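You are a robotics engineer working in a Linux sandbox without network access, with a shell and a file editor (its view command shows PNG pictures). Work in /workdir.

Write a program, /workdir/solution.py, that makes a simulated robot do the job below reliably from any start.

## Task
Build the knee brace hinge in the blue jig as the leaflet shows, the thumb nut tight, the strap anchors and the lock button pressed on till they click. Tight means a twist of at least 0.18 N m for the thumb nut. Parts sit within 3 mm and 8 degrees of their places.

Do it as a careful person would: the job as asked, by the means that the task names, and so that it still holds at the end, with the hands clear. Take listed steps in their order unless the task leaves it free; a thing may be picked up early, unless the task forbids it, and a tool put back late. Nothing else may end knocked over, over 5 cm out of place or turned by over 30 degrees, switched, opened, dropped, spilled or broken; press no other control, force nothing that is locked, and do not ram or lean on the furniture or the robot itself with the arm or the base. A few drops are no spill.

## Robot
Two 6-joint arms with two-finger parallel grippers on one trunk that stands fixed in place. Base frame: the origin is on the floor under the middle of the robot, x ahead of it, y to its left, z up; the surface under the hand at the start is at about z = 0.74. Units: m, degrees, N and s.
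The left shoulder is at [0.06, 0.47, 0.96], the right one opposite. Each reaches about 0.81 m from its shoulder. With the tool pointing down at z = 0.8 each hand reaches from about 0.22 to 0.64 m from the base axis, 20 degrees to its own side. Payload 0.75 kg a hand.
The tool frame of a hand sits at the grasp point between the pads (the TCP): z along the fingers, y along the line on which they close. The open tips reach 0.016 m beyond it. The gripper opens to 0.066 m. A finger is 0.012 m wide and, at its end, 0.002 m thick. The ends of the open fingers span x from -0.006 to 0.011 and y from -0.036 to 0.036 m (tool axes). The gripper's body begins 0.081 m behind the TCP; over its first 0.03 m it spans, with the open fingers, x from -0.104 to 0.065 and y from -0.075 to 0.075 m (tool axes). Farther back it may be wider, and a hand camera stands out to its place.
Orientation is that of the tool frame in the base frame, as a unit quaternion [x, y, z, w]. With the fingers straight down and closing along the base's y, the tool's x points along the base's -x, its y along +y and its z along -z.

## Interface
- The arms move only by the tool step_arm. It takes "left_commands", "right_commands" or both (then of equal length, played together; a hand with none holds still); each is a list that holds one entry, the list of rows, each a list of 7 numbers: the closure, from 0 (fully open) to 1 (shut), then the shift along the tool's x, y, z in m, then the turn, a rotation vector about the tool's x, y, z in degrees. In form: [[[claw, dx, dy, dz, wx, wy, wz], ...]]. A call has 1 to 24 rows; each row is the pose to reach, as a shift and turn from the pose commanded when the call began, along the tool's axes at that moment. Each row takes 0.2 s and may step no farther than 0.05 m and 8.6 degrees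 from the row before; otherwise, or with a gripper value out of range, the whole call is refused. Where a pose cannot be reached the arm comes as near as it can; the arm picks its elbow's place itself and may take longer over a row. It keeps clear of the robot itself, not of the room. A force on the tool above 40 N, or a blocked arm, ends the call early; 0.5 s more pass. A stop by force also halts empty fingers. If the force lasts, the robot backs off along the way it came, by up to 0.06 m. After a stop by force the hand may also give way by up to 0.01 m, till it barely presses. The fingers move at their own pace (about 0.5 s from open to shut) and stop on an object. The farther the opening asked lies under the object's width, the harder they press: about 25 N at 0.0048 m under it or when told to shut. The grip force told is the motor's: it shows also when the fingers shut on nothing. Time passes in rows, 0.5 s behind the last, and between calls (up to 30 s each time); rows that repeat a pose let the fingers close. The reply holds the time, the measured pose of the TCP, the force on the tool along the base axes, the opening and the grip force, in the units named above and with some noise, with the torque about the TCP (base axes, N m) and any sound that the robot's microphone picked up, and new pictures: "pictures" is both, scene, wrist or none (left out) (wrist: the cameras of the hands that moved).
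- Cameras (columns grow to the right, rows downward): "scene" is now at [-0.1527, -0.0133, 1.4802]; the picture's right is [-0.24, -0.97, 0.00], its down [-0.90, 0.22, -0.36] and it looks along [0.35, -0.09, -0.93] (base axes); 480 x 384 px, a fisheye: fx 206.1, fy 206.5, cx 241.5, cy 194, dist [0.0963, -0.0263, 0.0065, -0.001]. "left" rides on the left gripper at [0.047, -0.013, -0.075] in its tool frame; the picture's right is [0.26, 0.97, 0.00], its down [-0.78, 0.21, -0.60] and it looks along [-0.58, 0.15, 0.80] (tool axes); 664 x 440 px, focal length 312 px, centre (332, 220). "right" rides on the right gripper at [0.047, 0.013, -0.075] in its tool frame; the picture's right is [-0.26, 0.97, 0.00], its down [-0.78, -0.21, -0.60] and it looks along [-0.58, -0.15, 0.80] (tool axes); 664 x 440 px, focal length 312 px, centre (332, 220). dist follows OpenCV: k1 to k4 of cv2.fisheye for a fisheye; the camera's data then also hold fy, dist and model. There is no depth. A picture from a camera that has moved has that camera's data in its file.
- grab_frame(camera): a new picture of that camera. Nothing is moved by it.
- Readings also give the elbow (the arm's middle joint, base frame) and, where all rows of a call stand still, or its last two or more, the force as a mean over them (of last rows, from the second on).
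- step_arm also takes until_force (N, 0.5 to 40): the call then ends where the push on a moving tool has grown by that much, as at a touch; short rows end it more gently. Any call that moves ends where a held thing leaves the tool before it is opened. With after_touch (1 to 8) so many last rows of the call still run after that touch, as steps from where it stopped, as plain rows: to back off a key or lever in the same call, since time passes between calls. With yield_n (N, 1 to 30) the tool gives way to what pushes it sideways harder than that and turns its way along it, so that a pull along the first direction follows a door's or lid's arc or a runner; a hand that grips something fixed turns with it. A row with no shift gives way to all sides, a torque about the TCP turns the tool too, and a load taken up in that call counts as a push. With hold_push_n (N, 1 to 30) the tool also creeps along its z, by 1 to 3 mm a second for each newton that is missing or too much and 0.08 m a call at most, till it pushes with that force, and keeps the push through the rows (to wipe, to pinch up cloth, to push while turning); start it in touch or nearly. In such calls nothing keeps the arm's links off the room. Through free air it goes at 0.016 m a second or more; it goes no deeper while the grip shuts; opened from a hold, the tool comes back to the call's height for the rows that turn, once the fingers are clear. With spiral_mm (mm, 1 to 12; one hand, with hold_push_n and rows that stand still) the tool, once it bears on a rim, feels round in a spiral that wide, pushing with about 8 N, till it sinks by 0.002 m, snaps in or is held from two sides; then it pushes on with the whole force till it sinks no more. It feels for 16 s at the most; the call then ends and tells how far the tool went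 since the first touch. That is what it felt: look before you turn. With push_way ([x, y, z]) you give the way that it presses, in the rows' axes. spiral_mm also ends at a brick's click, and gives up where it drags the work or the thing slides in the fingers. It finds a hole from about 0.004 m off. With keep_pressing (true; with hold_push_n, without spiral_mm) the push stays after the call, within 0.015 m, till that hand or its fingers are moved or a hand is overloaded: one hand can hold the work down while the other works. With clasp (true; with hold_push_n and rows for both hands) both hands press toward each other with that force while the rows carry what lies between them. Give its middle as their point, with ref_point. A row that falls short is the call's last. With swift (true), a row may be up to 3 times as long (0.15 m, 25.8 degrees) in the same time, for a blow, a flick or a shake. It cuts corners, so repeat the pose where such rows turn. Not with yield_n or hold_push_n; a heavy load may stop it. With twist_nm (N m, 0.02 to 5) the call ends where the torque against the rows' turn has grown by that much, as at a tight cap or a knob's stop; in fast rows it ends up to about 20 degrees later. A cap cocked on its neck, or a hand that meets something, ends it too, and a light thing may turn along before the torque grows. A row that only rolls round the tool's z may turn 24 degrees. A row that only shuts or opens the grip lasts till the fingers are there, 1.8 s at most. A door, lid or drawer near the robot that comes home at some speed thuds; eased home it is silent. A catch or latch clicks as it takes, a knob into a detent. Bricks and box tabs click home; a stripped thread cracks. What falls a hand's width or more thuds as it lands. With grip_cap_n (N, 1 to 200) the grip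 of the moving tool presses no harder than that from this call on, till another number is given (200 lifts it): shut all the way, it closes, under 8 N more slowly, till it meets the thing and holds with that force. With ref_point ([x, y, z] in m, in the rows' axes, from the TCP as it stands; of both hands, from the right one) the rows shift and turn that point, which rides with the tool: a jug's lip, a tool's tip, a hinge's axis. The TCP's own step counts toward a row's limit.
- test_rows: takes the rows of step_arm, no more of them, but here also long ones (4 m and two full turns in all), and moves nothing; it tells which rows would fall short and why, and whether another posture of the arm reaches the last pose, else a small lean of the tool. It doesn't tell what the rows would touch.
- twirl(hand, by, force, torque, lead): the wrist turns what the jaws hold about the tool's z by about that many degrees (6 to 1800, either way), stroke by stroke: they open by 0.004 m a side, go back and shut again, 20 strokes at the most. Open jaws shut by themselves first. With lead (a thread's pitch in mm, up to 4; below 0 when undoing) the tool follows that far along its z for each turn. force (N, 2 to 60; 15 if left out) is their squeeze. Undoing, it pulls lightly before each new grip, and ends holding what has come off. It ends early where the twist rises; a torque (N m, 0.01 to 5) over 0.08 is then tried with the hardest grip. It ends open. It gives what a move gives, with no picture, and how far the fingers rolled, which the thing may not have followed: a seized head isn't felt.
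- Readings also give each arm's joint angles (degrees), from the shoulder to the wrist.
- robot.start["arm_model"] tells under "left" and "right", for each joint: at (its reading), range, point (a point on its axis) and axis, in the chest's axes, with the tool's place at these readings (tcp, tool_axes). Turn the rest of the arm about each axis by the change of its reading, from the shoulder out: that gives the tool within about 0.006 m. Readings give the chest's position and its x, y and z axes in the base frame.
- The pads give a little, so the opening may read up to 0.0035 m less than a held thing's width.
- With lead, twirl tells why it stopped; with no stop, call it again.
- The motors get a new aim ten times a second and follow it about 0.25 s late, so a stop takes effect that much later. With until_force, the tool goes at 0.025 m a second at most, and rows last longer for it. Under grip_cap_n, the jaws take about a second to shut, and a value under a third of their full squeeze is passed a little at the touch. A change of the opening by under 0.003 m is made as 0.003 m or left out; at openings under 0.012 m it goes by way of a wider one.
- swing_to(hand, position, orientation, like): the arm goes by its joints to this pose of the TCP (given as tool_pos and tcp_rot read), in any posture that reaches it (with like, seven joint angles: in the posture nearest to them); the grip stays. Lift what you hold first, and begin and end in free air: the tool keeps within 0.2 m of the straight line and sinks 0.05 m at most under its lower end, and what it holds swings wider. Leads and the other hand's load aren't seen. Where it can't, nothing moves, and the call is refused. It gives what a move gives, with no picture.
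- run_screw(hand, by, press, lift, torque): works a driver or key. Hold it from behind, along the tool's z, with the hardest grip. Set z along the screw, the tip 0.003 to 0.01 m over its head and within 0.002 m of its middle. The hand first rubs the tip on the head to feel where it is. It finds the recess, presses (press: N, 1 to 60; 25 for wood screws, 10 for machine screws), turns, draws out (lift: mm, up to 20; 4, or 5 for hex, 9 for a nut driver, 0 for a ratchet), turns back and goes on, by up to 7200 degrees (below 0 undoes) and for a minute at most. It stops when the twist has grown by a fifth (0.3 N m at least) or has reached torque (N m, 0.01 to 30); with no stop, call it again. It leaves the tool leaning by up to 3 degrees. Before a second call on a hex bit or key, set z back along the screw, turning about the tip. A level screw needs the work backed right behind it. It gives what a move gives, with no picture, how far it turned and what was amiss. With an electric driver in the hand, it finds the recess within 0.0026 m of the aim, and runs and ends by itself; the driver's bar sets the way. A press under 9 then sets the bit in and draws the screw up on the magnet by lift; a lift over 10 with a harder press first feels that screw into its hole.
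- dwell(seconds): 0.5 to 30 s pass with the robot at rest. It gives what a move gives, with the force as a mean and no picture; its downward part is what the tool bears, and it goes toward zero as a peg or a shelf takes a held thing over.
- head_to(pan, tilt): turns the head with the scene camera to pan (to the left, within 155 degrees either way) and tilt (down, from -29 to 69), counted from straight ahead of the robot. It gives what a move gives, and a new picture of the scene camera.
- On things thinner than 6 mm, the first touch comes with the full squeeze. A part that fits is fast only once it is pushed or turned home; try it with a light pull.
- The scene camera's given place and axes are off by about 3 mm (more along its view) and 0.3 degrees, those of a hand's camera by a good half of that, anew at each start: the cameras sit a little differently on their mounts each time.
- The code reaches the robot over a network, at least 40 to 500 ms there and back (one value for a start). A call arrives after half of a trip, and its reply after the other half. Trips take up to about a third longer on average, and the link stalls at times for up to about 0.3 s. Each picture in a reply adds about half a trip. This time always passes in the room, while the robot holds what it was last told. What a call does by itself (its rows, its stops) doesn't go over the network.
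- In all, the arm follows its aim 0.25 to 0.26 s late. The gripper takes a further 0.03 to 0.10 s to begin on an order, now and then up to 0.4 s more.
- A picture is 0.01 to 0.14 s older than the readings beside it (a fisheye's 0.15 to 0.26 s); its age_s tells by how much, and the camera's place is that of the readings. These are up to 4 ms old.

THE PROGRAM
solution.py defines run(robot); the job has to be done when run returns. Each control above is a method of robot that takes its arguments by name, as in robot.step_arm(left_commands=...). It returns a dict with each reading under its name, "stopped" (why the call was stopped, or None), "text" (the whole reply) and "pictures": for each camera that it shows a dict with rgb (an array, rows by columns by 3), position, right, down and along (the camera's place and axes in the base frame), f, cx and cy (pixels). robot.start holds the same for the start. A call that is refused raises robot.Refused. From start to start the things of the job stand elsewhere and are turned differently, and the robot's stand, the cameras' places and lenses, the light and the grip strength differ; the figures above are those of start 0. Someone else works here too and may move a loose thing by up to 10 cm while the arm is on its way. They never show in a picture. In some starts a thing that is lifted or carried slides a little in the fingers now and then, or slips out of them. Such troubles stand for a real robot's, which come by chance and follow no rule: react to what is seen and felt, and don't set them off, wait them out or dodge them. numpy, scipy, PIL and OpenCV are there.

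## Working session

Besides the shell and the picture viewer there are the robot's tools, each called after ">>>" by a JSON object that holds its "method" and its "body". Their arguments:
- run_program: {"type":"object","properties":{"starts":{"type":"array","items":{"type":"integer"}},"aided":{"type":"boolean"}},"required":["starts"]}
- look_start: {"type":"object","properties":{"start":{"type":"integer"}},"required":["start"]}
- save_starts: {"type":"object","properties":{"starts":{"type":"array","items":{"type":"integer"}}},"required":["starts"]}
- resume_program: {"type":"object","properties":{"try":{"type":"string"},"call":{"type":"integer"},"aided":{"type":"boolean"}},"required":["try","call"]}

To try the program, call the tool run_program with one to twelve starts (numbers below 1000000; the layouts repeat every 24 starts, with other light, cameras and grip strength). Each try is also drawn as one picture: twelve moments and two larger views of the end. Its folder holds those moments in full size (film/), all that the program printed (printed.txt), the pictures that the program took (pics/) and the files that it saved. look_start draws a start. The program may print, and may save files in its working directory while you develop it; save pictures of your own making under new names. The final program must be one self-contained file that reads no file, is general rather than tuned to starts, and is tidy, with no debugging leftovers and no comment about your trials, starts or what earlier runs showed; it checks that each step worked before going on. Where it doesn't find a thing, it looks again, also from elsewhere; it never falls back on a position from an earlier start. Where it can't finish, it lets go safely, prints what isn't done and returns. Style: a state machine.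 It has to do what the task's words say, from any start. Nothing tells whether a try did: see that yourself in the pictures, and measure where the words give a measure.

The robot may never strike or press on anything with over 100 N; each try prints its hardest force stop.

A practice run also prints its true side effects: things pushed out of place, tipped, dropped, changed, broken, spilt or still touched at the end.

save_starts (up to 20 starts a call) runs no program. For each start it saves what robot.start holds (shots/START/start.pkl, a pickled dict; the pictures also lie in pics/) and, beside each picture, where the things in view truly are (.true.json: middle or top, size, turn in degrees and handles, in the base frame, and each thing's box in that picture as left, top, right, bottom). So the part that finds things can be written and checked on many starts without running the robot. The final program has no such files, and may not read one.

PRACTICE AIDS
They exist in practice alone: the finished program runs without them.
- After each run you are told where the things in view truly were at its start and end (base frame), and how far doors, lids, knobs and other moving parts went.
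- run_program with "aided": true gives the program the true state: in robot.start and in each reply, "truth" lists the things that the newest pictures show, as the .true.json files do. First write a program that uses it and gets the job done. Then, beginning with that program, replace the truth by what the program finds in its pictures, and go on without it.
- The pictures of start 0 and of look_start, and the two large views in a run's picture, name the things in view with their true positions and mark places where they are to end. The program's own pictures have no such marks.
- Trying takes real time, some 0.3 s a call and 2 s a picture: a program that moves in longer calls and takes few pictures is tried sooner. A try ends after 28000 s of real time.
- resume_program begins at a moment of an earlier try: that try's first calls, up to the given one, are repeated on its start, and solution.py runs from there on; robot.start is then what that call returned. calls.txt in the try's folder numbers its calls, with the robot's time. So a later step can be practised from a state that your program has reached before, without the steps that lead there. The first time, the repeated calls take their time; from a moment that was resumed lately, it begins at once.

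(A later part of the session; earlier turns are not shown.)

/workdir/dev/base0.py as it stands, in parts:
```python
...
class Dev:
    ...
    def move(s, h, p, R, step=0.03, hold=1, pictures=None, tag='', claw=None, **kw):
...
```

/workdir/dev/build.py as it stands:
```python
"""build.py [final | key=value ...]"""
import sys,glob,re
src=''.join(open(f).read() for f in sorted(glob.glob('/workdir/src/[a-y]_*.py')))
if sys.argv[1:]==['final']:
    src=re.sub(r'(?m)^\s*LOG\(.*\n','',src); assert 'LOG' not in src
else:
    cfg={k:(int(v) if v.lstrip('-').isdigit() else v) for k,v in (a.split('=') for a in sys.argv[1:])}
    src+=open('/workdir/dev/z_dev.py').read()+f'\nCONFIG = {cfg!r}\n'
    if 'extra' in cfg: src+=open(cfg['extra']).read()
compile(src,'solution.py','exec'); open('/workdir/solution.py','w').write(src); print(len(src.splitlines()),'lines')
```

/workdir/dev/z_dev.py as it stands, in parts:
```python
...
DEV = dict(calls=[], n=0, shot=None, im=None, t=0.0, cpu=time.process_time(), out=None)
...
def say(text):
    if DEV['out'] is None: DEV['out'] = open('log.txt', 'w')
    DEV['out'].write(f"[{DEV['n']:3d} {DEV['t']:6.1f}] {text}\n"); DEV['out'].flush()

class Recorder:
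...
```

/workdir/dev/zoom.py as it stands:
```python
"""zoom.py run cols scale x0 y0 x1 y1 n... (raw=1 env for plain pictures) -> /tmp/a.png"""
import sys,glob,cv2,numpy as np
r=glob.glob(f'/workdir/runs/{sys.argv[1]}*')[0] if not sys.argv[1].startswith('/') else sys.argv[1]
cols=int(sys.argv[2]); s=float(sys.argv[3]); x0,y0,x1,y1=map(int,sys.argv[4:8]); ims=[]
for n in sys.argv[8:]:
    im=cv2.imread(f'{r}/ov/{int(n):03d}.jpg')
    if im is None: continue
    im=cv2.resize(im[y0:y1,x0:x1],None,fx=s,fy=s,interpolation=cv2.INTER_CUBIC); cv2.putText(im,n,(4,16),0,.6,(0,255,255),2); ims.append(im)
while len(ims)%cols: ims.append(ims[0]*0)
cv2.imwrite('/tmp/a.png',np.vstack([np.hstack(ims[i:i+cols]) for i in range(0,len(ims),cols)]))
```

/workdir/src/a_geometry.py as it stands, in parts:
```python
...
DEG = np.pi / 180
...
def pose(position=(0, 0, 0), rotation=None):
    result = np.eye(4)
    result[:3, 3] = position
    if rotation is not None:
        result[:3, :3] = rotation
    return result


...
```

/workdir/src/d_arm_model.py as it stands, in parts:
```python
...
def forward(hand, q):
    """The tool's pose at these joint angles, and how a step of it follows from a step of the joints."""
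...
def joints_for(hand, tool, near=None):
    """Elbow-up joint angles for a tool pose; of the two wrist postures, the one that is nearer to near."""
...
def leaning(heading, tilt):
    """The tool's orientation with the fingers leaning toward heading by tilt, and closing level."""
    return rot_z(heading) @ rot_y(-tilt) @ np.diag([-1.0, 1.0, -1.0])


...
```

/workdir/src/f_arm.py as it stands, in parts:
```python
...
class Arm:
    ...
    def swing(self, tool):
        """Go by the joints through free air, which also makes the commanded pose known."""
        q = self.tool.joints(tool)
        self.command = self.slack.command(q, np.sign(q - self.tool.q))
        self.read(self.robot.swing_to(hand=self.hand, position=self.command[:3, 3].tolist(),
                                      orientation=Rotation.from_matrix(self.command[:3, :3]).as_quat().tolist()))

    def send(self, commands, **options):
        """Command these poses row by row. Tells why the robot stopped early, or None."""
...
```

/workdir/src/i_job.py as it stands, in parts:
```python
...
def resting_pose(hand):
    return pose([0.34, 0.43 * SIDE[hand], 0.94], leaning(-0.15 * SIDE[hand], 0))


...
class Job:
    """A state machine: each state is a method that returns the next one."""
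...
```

```bash
cd /workdir && cat > /tmp/x1.py <<'E'

def run(robot):
    robot=Recorder(robot); job=Job(robot); arm=job.arms['right']; job.arms['left'].swing(resting_pose('left'))
    T=pose([.585,-.0,.90],leaning(40*DEG,42*DEG))
    def byq(dq,**o):
        q=joints_for('right',arm.command); arm.send([forward('right',q+np.array(dq)*DEG)[0]],**o)
    for name,o in (('plain',{}),('until',dict(until_force=40)),('yield',dict(yield_n=30)),('push',dict(hold_push_n=1,push_way=[0,0,-1])),('twist',dict(twist_nm=5)),('swift',dict(swift=True)),('ref',dict(ref_point=[0,0,0.01]))):
        arm.swing(T); byq([0,0,0,0,-5,0]); byq([0,0,0,0,1,0]); out=[]
        try:
            for k in range(10):
                byq([0,0,0,0,.5,0],**o); out.append((arm.tool.q-joints_for('right',arm.command))/DEG)
        except robot.Refused as e: say(str(e)); continue
        out=np.array(out); say(f"{name} sd of diffs {np.diff(out,axis=0).std(0).round(2)} bend {out[:,4].round(2)} roll {out[:,3].round(2)} spin {out[:,5].round(2)}")
    pickle.dump(DEV['calls'], open('calls.pkl', 'wb'))
E
python3 dev/build.py extra=/tmp/x1.py
```

```text
1702 lines
```

>>> {"method": "run_program", "body": {"starts": [0]}}

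```text
start 0: the program ran to its end; ended at 78 s after 92 calls; force stops 0; side effects: none; picture: runs/018_start0/film.png
truly, at the start (base frame, m): round knee pad middle [0.657, 0.335, 0.745], turned -87.0 degrees; hinge hub middle [0.684, 0.426, 0.763], turned -90.0 degrees; long thigh bar middle [0.455, 0.146, 0.764], turned -93.0 degrees; nylon washer middle [0.388, -0.019, 0.759], turned -93.0 degrees; short calf bar middle [0.4, 0.157, 0.76], turned -93.0 degrees; nylon washer middle [0.442, -0.082, 0.759], turned -93.0 degrees; angle plate middle [0.41, -0.201, 0.762], turned -93.0 degrees; green stop pin middle [0.385, -0.08, 0.765], turned -93.0 degrees; red stop pin middle [0.383, -0.122, 0.765], turned -93.0 degrees; padded cuff middle [0.406, 0.33, 0.753], turned -112.0 degrees; padded cuff middle [0.417, 0.427, 0.753], turned -110.0 degrees; padded cuff middle [0.462, -0.322, 0.753], turned -86.0 degrees; padded cuff middle [0.509, -0.473, 0.753], turned -72.0 degrees; thumb nut middle [0.656, -0.278, 0.752], turned -113.0 degrees; lock button middle [0.771, -0.35, 0.747], turned -117.0 degrees; strap anchor middle [0.57, 0.363, 0.747], turned -79.0 degrees
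truly, at the end (base frame, m): round knee pad middle [0.657, 0.335, 0.745], turned -87.0 degrees; hinge hub middle [0.684, 0.426, 0.763], turned -90.0 degrees; long thigh bar middle [0.455, 0.146, 0.764], turned -93.0 degrees; nylon washer middle [0.388, -0.019, 0.759], turned -93.0 degrees; short calf bar middle [0.4, 0.157, 0.76], turned -93.0 degrees; nylon washer middle [0.442, -0.082, 0.759], turned -93.0 degrees; angle plate middle [0.41, -0.201, 0.762], turned -93.0 degrees; green stop pin middle [0.385, -0.08, 0.765], turned -93.0 degrees; red stop pin middle [0.383, -0.122, 0.765], turned -93.0 degrees; padded cuff middle [0.406, 0.33, 0.753], turned -112.0 degrees; padded cuff middle [0.417, 0.427, 0.753], turned -110.0 degrees; padded cuff middle [0.462, -0.322, 0.753], turned -86.0 degrees; padded cuff middle [0.509, -0.473, 0.753], turned -72.0 degrees; thumb nut middle [0.656, -0.278, 0.752], turned -113.0 degrees; strap anchor middle [0.57, 0.363, 0.747], turned -79.0 degrees; strap anchor middle [0.579, 0.451, 0.747], turned -55.0 degrees
```

```bash
cd /workdir; cut -c1-330 runs/018_start0/log.txt
```

```text
[ 14   13.3] plain sd of diffs [0.03 0.1  0.21 0.26 0.38 0.15] bend [-0.34 -0.55  0.28  0.56  0.27 -0.14  0.22 -0.06  0.05  0.25] roll [ 0.16  0.23 -0.15  0.31  0.25  0.24  0.46  0.05 -0.02  0.11] spin [-0.01 -0.16  0.12 -0.13 -0.04 -0.17 -0.2  -0.19 -0.08 -0.07]
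[ 27   24.1] until sd of diffs [0.04 0.06 0.36 0.46 0.48 0.21] bend [-0.24  0.02 -0.55 -0.05 -0.04 -0.2  -0.58  0.1   0.89  0.4 ] roll [ 0.29  0.16  0.33 -0.37  0.47 -0.09 -0.32  0.24  0.22  0.05] spin [-0.1   0.09 -0.15  0.13 -0.1   0.15  0.2  -0.12 -0.03  0.02]
[ 40   34.8] yield sd of diffs [0.02 0.08 0.18 0.37 0.42 0.25] bend [ 0.22  0.    0.13  0.04  0.01  0.04  0.15 -0.48  0.57  0.83] roll [-0.04 -0.09 -0.18  0.26  0.27 -0.28  0.28  0.36 -0.14  0.28] spin [-0.04 -0.12  0.01 -0.21 -0.29  0.22 -0.04 -0.21  0.07 -0.18]
[ 53   45.6] push sd of diffs [0.03 0.11 0.2  0.28 0.45 0.16] bend [-0.34  0.28 -0.04 -0.5  -0.25  0.15 -0.7  -0.32 -0.54 -0.43] roll [ 0.33  0.04 -0.22 -0.41 -0.41 -0.53 -0.63  0.08 -0.    0.02] spin [-0.18 -0.1  -0.08  0.05  0.18  0.37  0.42  0.03 -0.06 -0.09]
[ 66   56.3] twist sd of diffs [0.01 0.09 0.29 0.32 0.25 0.1 ] bend [ 0.26  0.18 -0.23 -0.19 -0.62 -0.43 -0.15 -0.02  0.14  0.4 ] roll [ 0.12  0.17  0.02 -0.05  0.03 -0.22  0.48 -0.04 -0.2  -0.1 ] spin [ 0.08 -0.05  0.08  0.12  0.01  0.08 -0.11 -0.13 -0.03 -0.03]
[ 79   67.2] swift sd of diffs [0.04 0.03 0.08 0.5  0.29 0.25] bend [-0.09  0.14  0.38  0.    0.09  0.18 -0.1  -0.05 -0.11  0.54] roll [-0.23 -0.16 -0.32  0.23 -0.36  0.27 -0.08  0.63 -0.12 -0.17] spin [-0.11 -0.22 -0.02 -0.16  0.11 -0.03  0.05 -0.28  0.24  0.11]
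[ 92   78.2] ref sd of diffs [0.04 0.08 0.25 0.44 0.37 0.22] bend [-0.06 -0.37 -0.08  0.04  0.24  0.72  0.2  -0.41 -0.11  0.05] roll [ 0.14 -0.41 -0.    0.49  0.45 -0.32  0.26  0.41  0.08  0.22] spin [-0.03  0.2   0.05 -0.17 -0.3   0.14  0.02 -0.06  0.14 -0.08]
```

```bash
cd /workdir
grep -v "  ? \| tray " runs/017_start3/log.txt | awk -F'[][ ]+' '$2>=330 && $2<=445' | grep "calf bar\|hover\|jig" | cut -c1-110 | head -48; ls runs/017_start3/ov | awk '$1+0>=330' | tr '\n' ' '
```

```text
[332  536.8]   right jig 0.82 n69 tries 1 d [ 0.4  1.2  1.   0.2  0.1 -0. ] s 2
[332  536.8]   right calf bar 0.67 n92 d [ 0.3  0.2  0.8 -0.1  0.4 -0.2] s 2
[341  550.0]   right jig 0.82 n66 tries 1 d [ 0.3  0.3  0.3  0.1  0.2 -0. ] s 1
[341  550.0]   right calf bar 0.78 n131 d [ 0.2  0.1  0.7  0.3  0.1 -0.1] s 3
[346  557.5]   hover: miss [-0.1  2.7 -2.1] [0.4 0.2 0.3] F [-1.  4. -1.] open 21.1
[357  571.8]   right jig 0.81 n88 tries 1 d [ 0.3  0.3  0.2  0.1  0.  -0. ] s 1
[357  571.8]   right calf bar 0.72 n118 d [-0.1  0.1  0.4  0.2  0.1  0. ] s 1
[362  579.3]   hover: miss [ -0.8   0.5 -16.6] [-0.2 -0.2 -1. ] F [ 1. -2. -1.] open 21.1
[373  593.7]   right jig 0.82 n78 tries 1 d [ 0.2  0.  -0.2 -0.   0.   0. ] s 0
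[373  593.7]   right calf bar 0.74 n123 d [ 0.1 -0.   0.3  0.1 -0.1 -0. ] s 1
[378  601.3]   hover: miss [-0.6  1.4 -1.7] [ 0.8 -0.4 -0.7] F [-0.  1. -1.] open 21.1
[387  612.2]   right jig 0.85 n80 tries 1 d [ 0.1  0.3  0.5  0.1  0.1 -0.1] s 1
[387  612.2]   right calf bar 0.74 n122 d [-0.1  0.1  0.2  0.1 -0.   0. ] s 0
[392  619.7]   hover: miss [-0.4  0.4 -5.2] [-0.2  0.1 -0.7] F [ 1. -1. -1.] open 21.1
[401  630.5]   right jig 0.83 n79 tries 1 d [0.  0.1 0.1 0.  0.  0.1] s 0
[401  630.5]   right calf bar 0.77 n125 d [ 0.   0.   0.2  0.1 -0.1  0. ] s 0
[406  638.0]   hover: miss [ -2.2   0.7 -10.6] [ 0.   0.1 -0.9] F [ 2. -5. -2.] open 21.1
[410  641.5]   right jig 0.83 n92 tries 1 d [-0.3  0.1  0.1 -0.   0.1 -0. ] s 1
[410  641.5]   right calf bar 0.78 n131 d [-0.3 -0.2  0.2  0.  -0.   0.1] s 0
[412  643.5]   right jig 0.88 n100 tries 1 d [ 0.3 -0.   0.  -0.  -0.  -0. ] s 1
[412  643.5]   right calf bar 0.88 n150 d [ 0.1  0.1  0.1  0.1 -0.1 -0. ] s 0
[416  648.8]   right jig 0.74 n76 tries 1 d [ 0.2  0.3  0.1  0.1  0.  -0. ] s 1
[416  648.8]   right calf bar 0.69 n116 d [ 0.1  0.3  0.1  0.1  0.3 -0. ] s 1
[416  648.8]   hover: miss [-0.3  0.7  3.1] [ 0.  -0.1  0.3] F [-2.  5.  0.] open 21.1
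[427  663.6]   right jig 0.83 n99 tries 1 d [ 0.3 -0.2 -0.1 -0.   0.  -0. ] s 0
[427  663.6]   right calf bar 0.81 n137 d [ 0.2 -0.1  0.4  0.2 -0.1 -0.1] s 2
[431  669.6]   hover: miss [-0.2  0.1 -2.5] [-0.3  0.3 -0.9] F [ 2. -5. -2.] open 21.1
[439  677.6]   right jig 0.89 n118 tries 1 d [-0.2  0.1  0.3  0.  -0.   0.1] s 1
[439  677.6]   right calf bar 0.79 n115 d [-0.3  0.9  5.3  2.7 -1.8  0.3] s 34
[445  686.3]   right jig 0.79 n141 tries 1 d [ 0.5 -0.3 -0.2 -0.1  0.  -0.1] s 1
[445  686.3]   right calf bar 0.97 n140 d [ 0.8  0.8  0.1  0.2  0.  -0.2] s 3
[445  686.3] placed calf bar [True] [ 0.8  0.5  0.1  0.1  0.  -0.2]
332.jpg 341.jpg 357.jpg 373.jpg 387.jpg 401.jpg 410.jpg 412.jpg 416.jpg 427.jpg 439.jpg 445.jpg 449.jpg 455.jpg 460.jpg 468.jpg 473.jpg 477.jpg 490.jpg 499.jpg 509.jpg 512.jpg 521.jpg 527.jpg 533.jpg 536.jpg 540.jpg 547.jpg 553.jpg 563.jpg 572.jpg 574.jpg 577.jpg 582.jpg 585.jpg 587.jpg 592.jpg 600.jpg 611.jpg 625.jpg 639.jpg 650.jpg 657.jpg 662.jpg 664.jpg 668.jpg 674.jpg 681.jpg 694.jpg 700.jpg 707.jpg 716.jpg 720.jpg 725.jpg 
```

```bash
cd /workdir && wc -l src/*.py dev/*.py && ls runs
```

```text
   172 src/a_geometry.py
   122 src/b_models.py
   327 src/c_vision.py
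    71 src/d_arm_model.py
   155 src/e_belief.py
   190 src/f_arm.py
   155 src/g_scene.py
   126 src/h_plan.py
   289 src/i_job.py
    17 dev/armerr.py
    22 dev/armerr2.py
    45 dev/ba0.py
    48 dev/base0.py
    10 dev/build.py
    18 dev/colours.py
     6 dev/dyn.py
    11 dev/dyn2.py
    30 dev/dyn3.py
     8 dev/dyn4.py
    11 dev/dyn5.py
    22 dev/dyn6.py
    38 dev/fit_finger.py
    92 dev/fit_model.py
    16 dev/joints.py
    22 dev/lib.py
    20 dev/mfit.py
    54 dev/models_p.py
    17 dev/mont.py
     7 dev/ov.py
    32 dev/rp.py
     4 dev/sub.py
    20 dev/t_plan.py
    11 dev/t_scene.py
    17 dev/t_start.py
    16 dev/u.py
    79 dev/z_dev.py
    10 dev/zoom.py
  2310 total
002_start1
003_start0
004_start0
005_start0
006_start0
007_start0
008_start0
009_start0
009_start1
009_start2
010_start0
011_start0
012_start0
012_start1
013_start0
013_start1
013_start2
014_start0
014_start1
014_start2
014_start3
014_start4
014_start5
015_start0
015_start1
015_start2
016_start0
016_start1
016_start2
017_start0
017_start3
018_start0
```

```bash
cd /workdir && cat src/a_geometry.py src/b_models.py
```

```text
import itertools
from collections import namedtuple

import cv2
import numpy as np
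from scipy.spatial import ConvexHull
from scipy.spatial.transform import Rotation

MM = 0.001
DEG = np.pi / 180
TABLE_Z = 0.74
HANDS = ("left", "right")
SIDE = {"left": 1.0, "right": -1.0}


# ---------------------------------------------------------------- poses (4 x 4 matrices)

def turn(vector):
    return cv2.Rodrigues(np.asarray(vector, float))[0]


def turn_vector(matrix):
    return Rotation.from_matrix(matrix).as_rotvec()


def rot_y(angle):
    return turn([0.0, angle, 0.0])


def rot_z(angle):
    return turn([0.0, 0.0, angle])


def pose(position=(0, 0, 0), rotation=None):
    result = np.eye(4)
    result[:3, 3] = position
    if rotation is not None:
        result[:3, :3] = rotation
    return result


def inverse(t):
    return pose(-t[:3, :3].T @ t[:3, 3], t[:3, :3].T)


def apply(t, points):
    return np.asarray(points) @ t[:3, :3].T + t[:3, 3]


def nudge(t, step):
    """Shift by step[:3] and turn by step[3:] about the pose's own origin, in its parent's axes."""
    return pose(t[:3, 3] + step[:3], turn(step[3:]) @ t[:3, :3])


def gap(a, b):
    """The step that nudges b to a."""
    return np.r_[a[:3, 3] - b[:3, 3], turn_vector(a[:3, :3] @ b[:3, :3].T)]


def shifted(t, shift):
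    return pose(t[:3, 3] + shift, t[:3, :3])


def raised(t, height):
    return shifted(t, [0, 0, height])


def yaw_of(t):
    return np.arctan2(t[1, 0] - t[0, 1], t[0, 0] + t[1, 1])


def tilt_of(t):
    return np.arccos(np.clip(t[2, 2], -1, 1))


def wrap(angle, period=2 * np.pi):
    return (angle + period / 2) % period - period / 2


def norm(vector):
    return float(np.linalg.norm(vector))


def spread(shift, tilt, yaw=None, height=None):
    """Covariance of a pose step."""
    height = shift if height is None else height
    yaw = tilt if yaw is None else yaw
    return np.diag(np.square([shift, shift, height, tilt, tilt, yaw]))


def lever(arm):
    """Takes a step about one point to the same step about a point that lies arm away."""
    result = np.eye(6)
    result[:3, 3:] = np.cross(np.eye(3), -np.asarray(arm, float))
    return result


def both_halves(rotation):
    """Takes a step into other axes."""
    return np.kron(np.eye(2), rotation)


# ---------------------------------------------------------------- convex solids

class Solid:
    """A convex piece of a thing. Corners are given in mm."""

    def __init__(self, corners, colour, seen=True):
        self.corners = np.asarray(corners, float) * MM
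        self.colour = colour
        self.seen = seen
        hull = ConvexHull(self.corners)
        self.planes = hull.equations[np.unique(hull.equations.round(5), axis=0, return_index=True)[1]]
        self.triangles = self.corners[hull.simplices]

    def skin(self, spacing):
        """Points all over its surface."""
        points = []
        for triangle in self.triangles:
            count = int(np.linalg.norm(triangle - np.roll(triangle, 1, 0), axis=1).max() / spacing * 1.5) + 1
            shares = np.array([(i, j, count - i - j) for i in range(count + 1) for j in range(count + 1 - i)]) / count
            points.append(shares @ triangle)
        points = np.vstack(points)
        return np.vstack([self.corners, points[np.unique(np.rint(points / spacing), axis=0, return_index=True)[1]]])


def ring(radius, x=0.0, y=0.0, sides=None, phase=0.0):
    sides = sides or (12 if radius < 3 else 20 if radius < 8 else 44)
    angles = (np.arange(sides) + phase) * 2 * np.pi / sides
    return np.c_[x + radius * np.cos(angles), y + radius * np.sin(angles)]


def oblong(length, width, x=0.0, y=0.0, round_=0.0):
    """Outline that is length long along x, with points along long sides so that it can be cut at the camera."""
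    a, b = length / 2 - round_, width / 2 - round_
    if round_:
        arc = np.linspace(0, np.pi / 2, 6)
        quarter = np.c_[a + round_ * np.cos(arc), b + round_ * np.sin(arc)]
    else:
        quarter = np.array([[a, b]])
    along_x = [[u, width / 2] for u in np.arange(0, a - 5, 20)] if length > 70 else []
    along_y = [[length / 2, v] for v in np.arange(0, b - 5, 20)] if width > 70 else []
    quarter = np.vstack([quarter, *along_x, *along_y])
    return np.vstack([quarter * s for s in ((1, 1), (1, -1), (-1, 1), (-1, -1))]) + [x, y]


def stack(colour, *levels, seen=True):
    """The solid spanned by outlines at heights."""
    return Solid(np.vstack([np.c_[line, np.full(len(line), z)] for line, z in levels]), colour, seen)


def prism(colour, outline, low, high, seen=True):
    return stack(colour, (outline, low), (outline, high), seen=seen)


def mark(colour, outline, z, layer=1):
    return prism(colour, outline, z, z + 0.03 * layer)


def peg(x, y, radius, low, high, tip, point):
    """A steel pin whose last tip mm taper to the radius point."""
    sides = len(ring(radius))
    return stack("steel", (ring(radius, x, y), low), (ring(radius, x, y), high - tip), (ring(point, x, y, sides), high))


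def fill_hull(image, pixels, value):
    hull = cv2.convexHull(np.clip(pixels * 16, -1e6, 1e6).round().astype(np.int32))
    cv2.fillConvexPoly(image, hull, value, shift=4)


def grown(image, cells):
    return cv2.dilate(image, cv2.getStructuringElement(cv2.MORPH_ELLIPSE, (2 * cells + 1, 2 * cells + 1)))


# ---------------------------------------------------------------- what the things look like (mm)

# Colour of each surface as a share of the table's (red, green, blue), and how much its brightness varies.
COLOURS = {
    "unknown": (0.6, 0.6, 0.6, 3.0), "table": (0.95, 0.95, 0.95, 0.12), "finger": (0.17, 0.17, 0.16, 0.5),
    "blue": (0.48, 0.67, 0.87, 0.18), "block": (1.08, 1.06, 0.98, 0.1), "block side": (0.5, 0.52, 0.52, 0.35),
    "steel": (0.5, 0.52, 0.55, 0.38), "wood": (0.73, 0.56, 0.36, 0.25), "navy": (0.19, 0.34, 0.66, 0.25),
    "black": (0.27, 0.27, 0.27, 0.27), "nylon": (1.1, 1.1, 1.0, 0.1), "bore": (0.55, 0.55, 0.5, 0.35),
    "alu": (0.95, 0.97, 0.95, 0.15), "hole": (0.35, 0.3, 0.25, 0.5), "teal": (0.35, 0.8, 0.8, 0.2),
    "orange": (1.1, 0.65, 0.35, 0.2), "grey": (0.75, 0.77, 0.77, 0.12), "grey side": (0.5, 0.5, 0.5, 0.25),
    "red": (0.86, 0.27, 0.24, 0.25), "green": (0.25, 0.65, 0.3, 0.25), "foam": (0.13, 0.17, 0.3, 0.3),
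    "shell": (0.55, 0.56, 0.58, 0.18), "slot": (0.25, 0.25, 0.25, 0.3), "brass": (0.55, 0.38, 0.1, 0.35),
    "dark": (0.08, 0.07, 0.07, 0.5), "strip": (0.65, 0.65, 0.62, 0.4), "dark red": (0.35, 0.08, 0.07, 0.4),
}
SIGNS = list(itertools.product((1, -1), repeat=2))
NESTS = ((195, 19), (105, 19), (-95, 26), (-175, 26))
WASHER_PEGS = ((28.5, -80), (28.5, -20), (-28.5, -20))
PIN_HOLES = {"green pin": (-18.6, 10.75), "red pin": (-18.6, -10.75)}


def jig_solids():
    solids = [prism("blue", oblong(121.6, 458, 0, 10), 0, 12.2)]
    for y, top in NESTS:
        outline = oblong(80, 37.8, 0, y)
        solids += [prism("block side", outline, 12.2, top), mark("block", outline, top)]
        pins = [(51.2, 0), (-51.2, 0)] + [(28 * s, 28.5 * t) for s, t in SIGNS]
        solids += [peg(a, y + b, 2.8, 12.2, top + 9, 2, 1.9) for a, b in pins]
    solids += [peg(38.1, 10.6 * s, 2.8, 12.2, 55.6, 2, 1.9) for s in (1, -1)]
    solids += [peg(23.15 * s, 23.15 * t, 2.8, 12.2, 28.5, 2, 1.9) for s, t in SIGNS]
    return solids + [prism("steel", ring(3.9, 51.8 * s, 10 + 221 * t), 12.2, 16.7) for s, t in SIGNS]


def tray_solids():
    solids = [prism("wood", oblong(110, 519.4, 1.5, 9.8), 0, 7.3), prism("wood", oblong(20, 62, -28.5, -102, 3), 7.3, 22)]
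    solids += [prism("wood", oblong(94.5, 7, 0, y), 7.3, 18) for y in (110, 235)]
    for x, y in WASHER_PEGS + ((-4.8, -200),):
        solids += [prism("wood", ring(6, x, y), 7.3, 18), prism("steel", ring(3, x, y), 18, 23.3, seen=False)]
    return solids


def tabbed(colour, radius, width, low, high):
    return [prism(colour, ring(radius), low, high), prism(colour, oblong(24, width, 32), low, high)]


def bar_solids(end, holes, label):
    outline = np.vstack([ring(10.85, 0, end - 10.85 * np.sign(end)), oblong(21.7, abs(end) - 10.85, 0, (end - 10.85 * np.sign(end)) / 2)])
    return [prism("alu", outline, 0, 4), prism("alu", ring(13.7), 0, 4.01), mark("hole", ring(4.5), 4),
            *[mark("hole", ring(4.75, 0, y), 4) for y in holes], mark(label, oblong(15.7, 39.7, 0, sum(holes) / 2), 4)]


def plate_solids():
    holes = [ring(3.45, *hole) for hole in (*PIN_HOLES.values(), (-21.5, 0))] + [ring(4.45)]
    return tabbed("grey side", 29, 14.1, 0, 8) + tabbed("grey", 29, 14.1, 8, 8.03) + [mark("hole", hole, 8, 2) for hole in holes]


def pin_solids(colour):
    head = stack(colour, (ring(5.1), 24.9), (ring(5.85), 25.7), (ring(5.85), 34.2), (ring(5.1), 35))
    return [head, prism("steel", ring(3.1), 0, 24.9)]


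def cuff_solids():
    outline = oblong(94.7, 49.5, round_=12)
    return [prism("foam", outline, 0, 5.6), prism("shell", outline, 5.6, 11.5), peg(0, 0, 4.05, 11.5, 26, 2.9, 1.6),
            *[mark("slot", oblong(4, 34, x), 11.5) for x in (38, -38)]]


def nut_solids():
    return [prism("black", ring(17.8, sides=12), 12, 24), prism("brass", ring(8.6, sides=24), 0, 12), mark("dark", ring(4.1), 24)]


def button_solids():
    return [prism("red", oblong(33.2, 21.3, round_=4), 4, 15), prism("red", oblong(29, 15.7), 0, 4), mark("dark red", ring(4.5), 15)]


def anchor_solids():
    return [prism("black", oblong(51.2, 27.4, round_=3.3), 3.5, 15), prism("black", oblong(49.8, 21.6), 0, 3.5),
            mark("dark", ring(4.5), 15), *[mark("strip", oblong(5.4, 22.2, x), 15) for x in (18.6, -18.6)]]


def finger_solids(side):
    """One finger of the shut gripper, in the tool's frame."""
    tip = [[x, y, 16] for x in (8.8, -1.07) for y in (-0.24, 1.27)]
    middle = [[-18, 4.28, -33], [-18, 17.87, -33], [18.89, 4.79, -33], [18.89, 21.77, -33]]
    back = list(itertools.product((-27, 21), (6, 27), (-57,)))
    knuckle = [[x, y, z] for x, z in ring(9, 19, -49) for y in (5, 28)]
    root = list(itertools.product((-27, 21), (6, 30), (-81,)))
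    pieces = (tip + middle, middle + back, back + knuckle + root)
    return [Solid(np.multiply(piece, [1, side, 1]), "finger", seen=piece is pieces[0]) for piece in pieces]


FINGERS = {side: finger_solids(side) for side in (1, -1)}
PALM = [prism("finger", oblong(50, 150, -2), -111, -81, seen=False), prism("finger", oblong(64, 64), -200, -111, seen=False),
        prism("finger", oblong(80, 50, -64), -150, -95, seen=False)]
LENS = [prism("finger", oblong(40, 60, 45), -105, -75, seen=False)]
TABLE = [prism("table", oblong(700, 1300), -20, 0, seen=False)]

# period: the turn in degrees after which a thing looks the same (0: round). grips: where the fingertips may take it,
# each as (direction of the hand in degrees, x, y, z, width between the fingers), the best ones first.
Kind = namedtuple("Kind", "solids period grips")
KINDS = {
    "jig": Kind(jig_solids(), 360, []),
    "tray": Kind(tray_solids(), 360, []),
    "cuff": Kind(cuff_solids(), 180, [(0, x, 0, 9, 50) for x in (0, -12, 12)]),
    "pad": Kind([prism("navy", ring(28.5), 0, 10)], 0, [(0, 0, 0, 8.5, 58)]),
    "hub": Kind(tabbed("black", 28.7, 13.4, 0, 5.6) + [peg(0, 0, 3.9, 5.6, 46, 2, 3.1)], 360,
                [(way, 0, 0, 36, 8) for way in range(-84, 85, 6)]),
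    "washer": Kind([prism("nylon", ring(13), 0, 3), mark("bore", ring(4.5), 3)], 0, [(0, 0, 0, 2, 26)]),
    "thigh bar": Kind(bar_solids(221.3, (105, 195), "teal") + [peg(0, 55, 4, 4, 13, 2.4, 2.1)], 360,
                      [(-90, 0, y, 2.5, 22) for y in (135, 125, 145, 155)]),
    "calf bar": Kind(bar_solids(-198.7, (-95, -175), "orange"), 360, [(90, 0, -y, 2.5, 22) for y in (135, 125, 115, 145, 160)]),
    "plate": Kind(plate_solids(), 360, [(way, 0, 0, 4.5, 58) for way in range(-66, 67, 6)]),
    "green pin": Kind(pin_solids("green"), 0, [(0, 0, 0, 31.5, 12)]),
    "red pin": Kind(pin_solids("red"), 0, [(0, 0, 0, 31.5, 12)]),
    "nut": Kind(nut_solids(), 30, [(15, 0, 0, 19, 35)]),
    "button": Kind(button_solids(), 180, [(0, 0, 0, 10, 22), (90, 0, 0, 10, 34)]),
    "anchor": Kind(anchor_solids(), 180, [(0, 0, 0, 10, 28), (90, 0, 0, 10, 52)]),
}
TRAY_PLACES = [("washer", *at, 18) for at in WASHER_PEGS] + [
    ("plate", -4.8, -200, 18), ("green pin", -28.5, -80.8, 8), ("red pin", -28.5, -122.8, 8),
    ("thigh bar", 28.8, 45, 18), ("calf bar", -26.2, 250, 18)]
```

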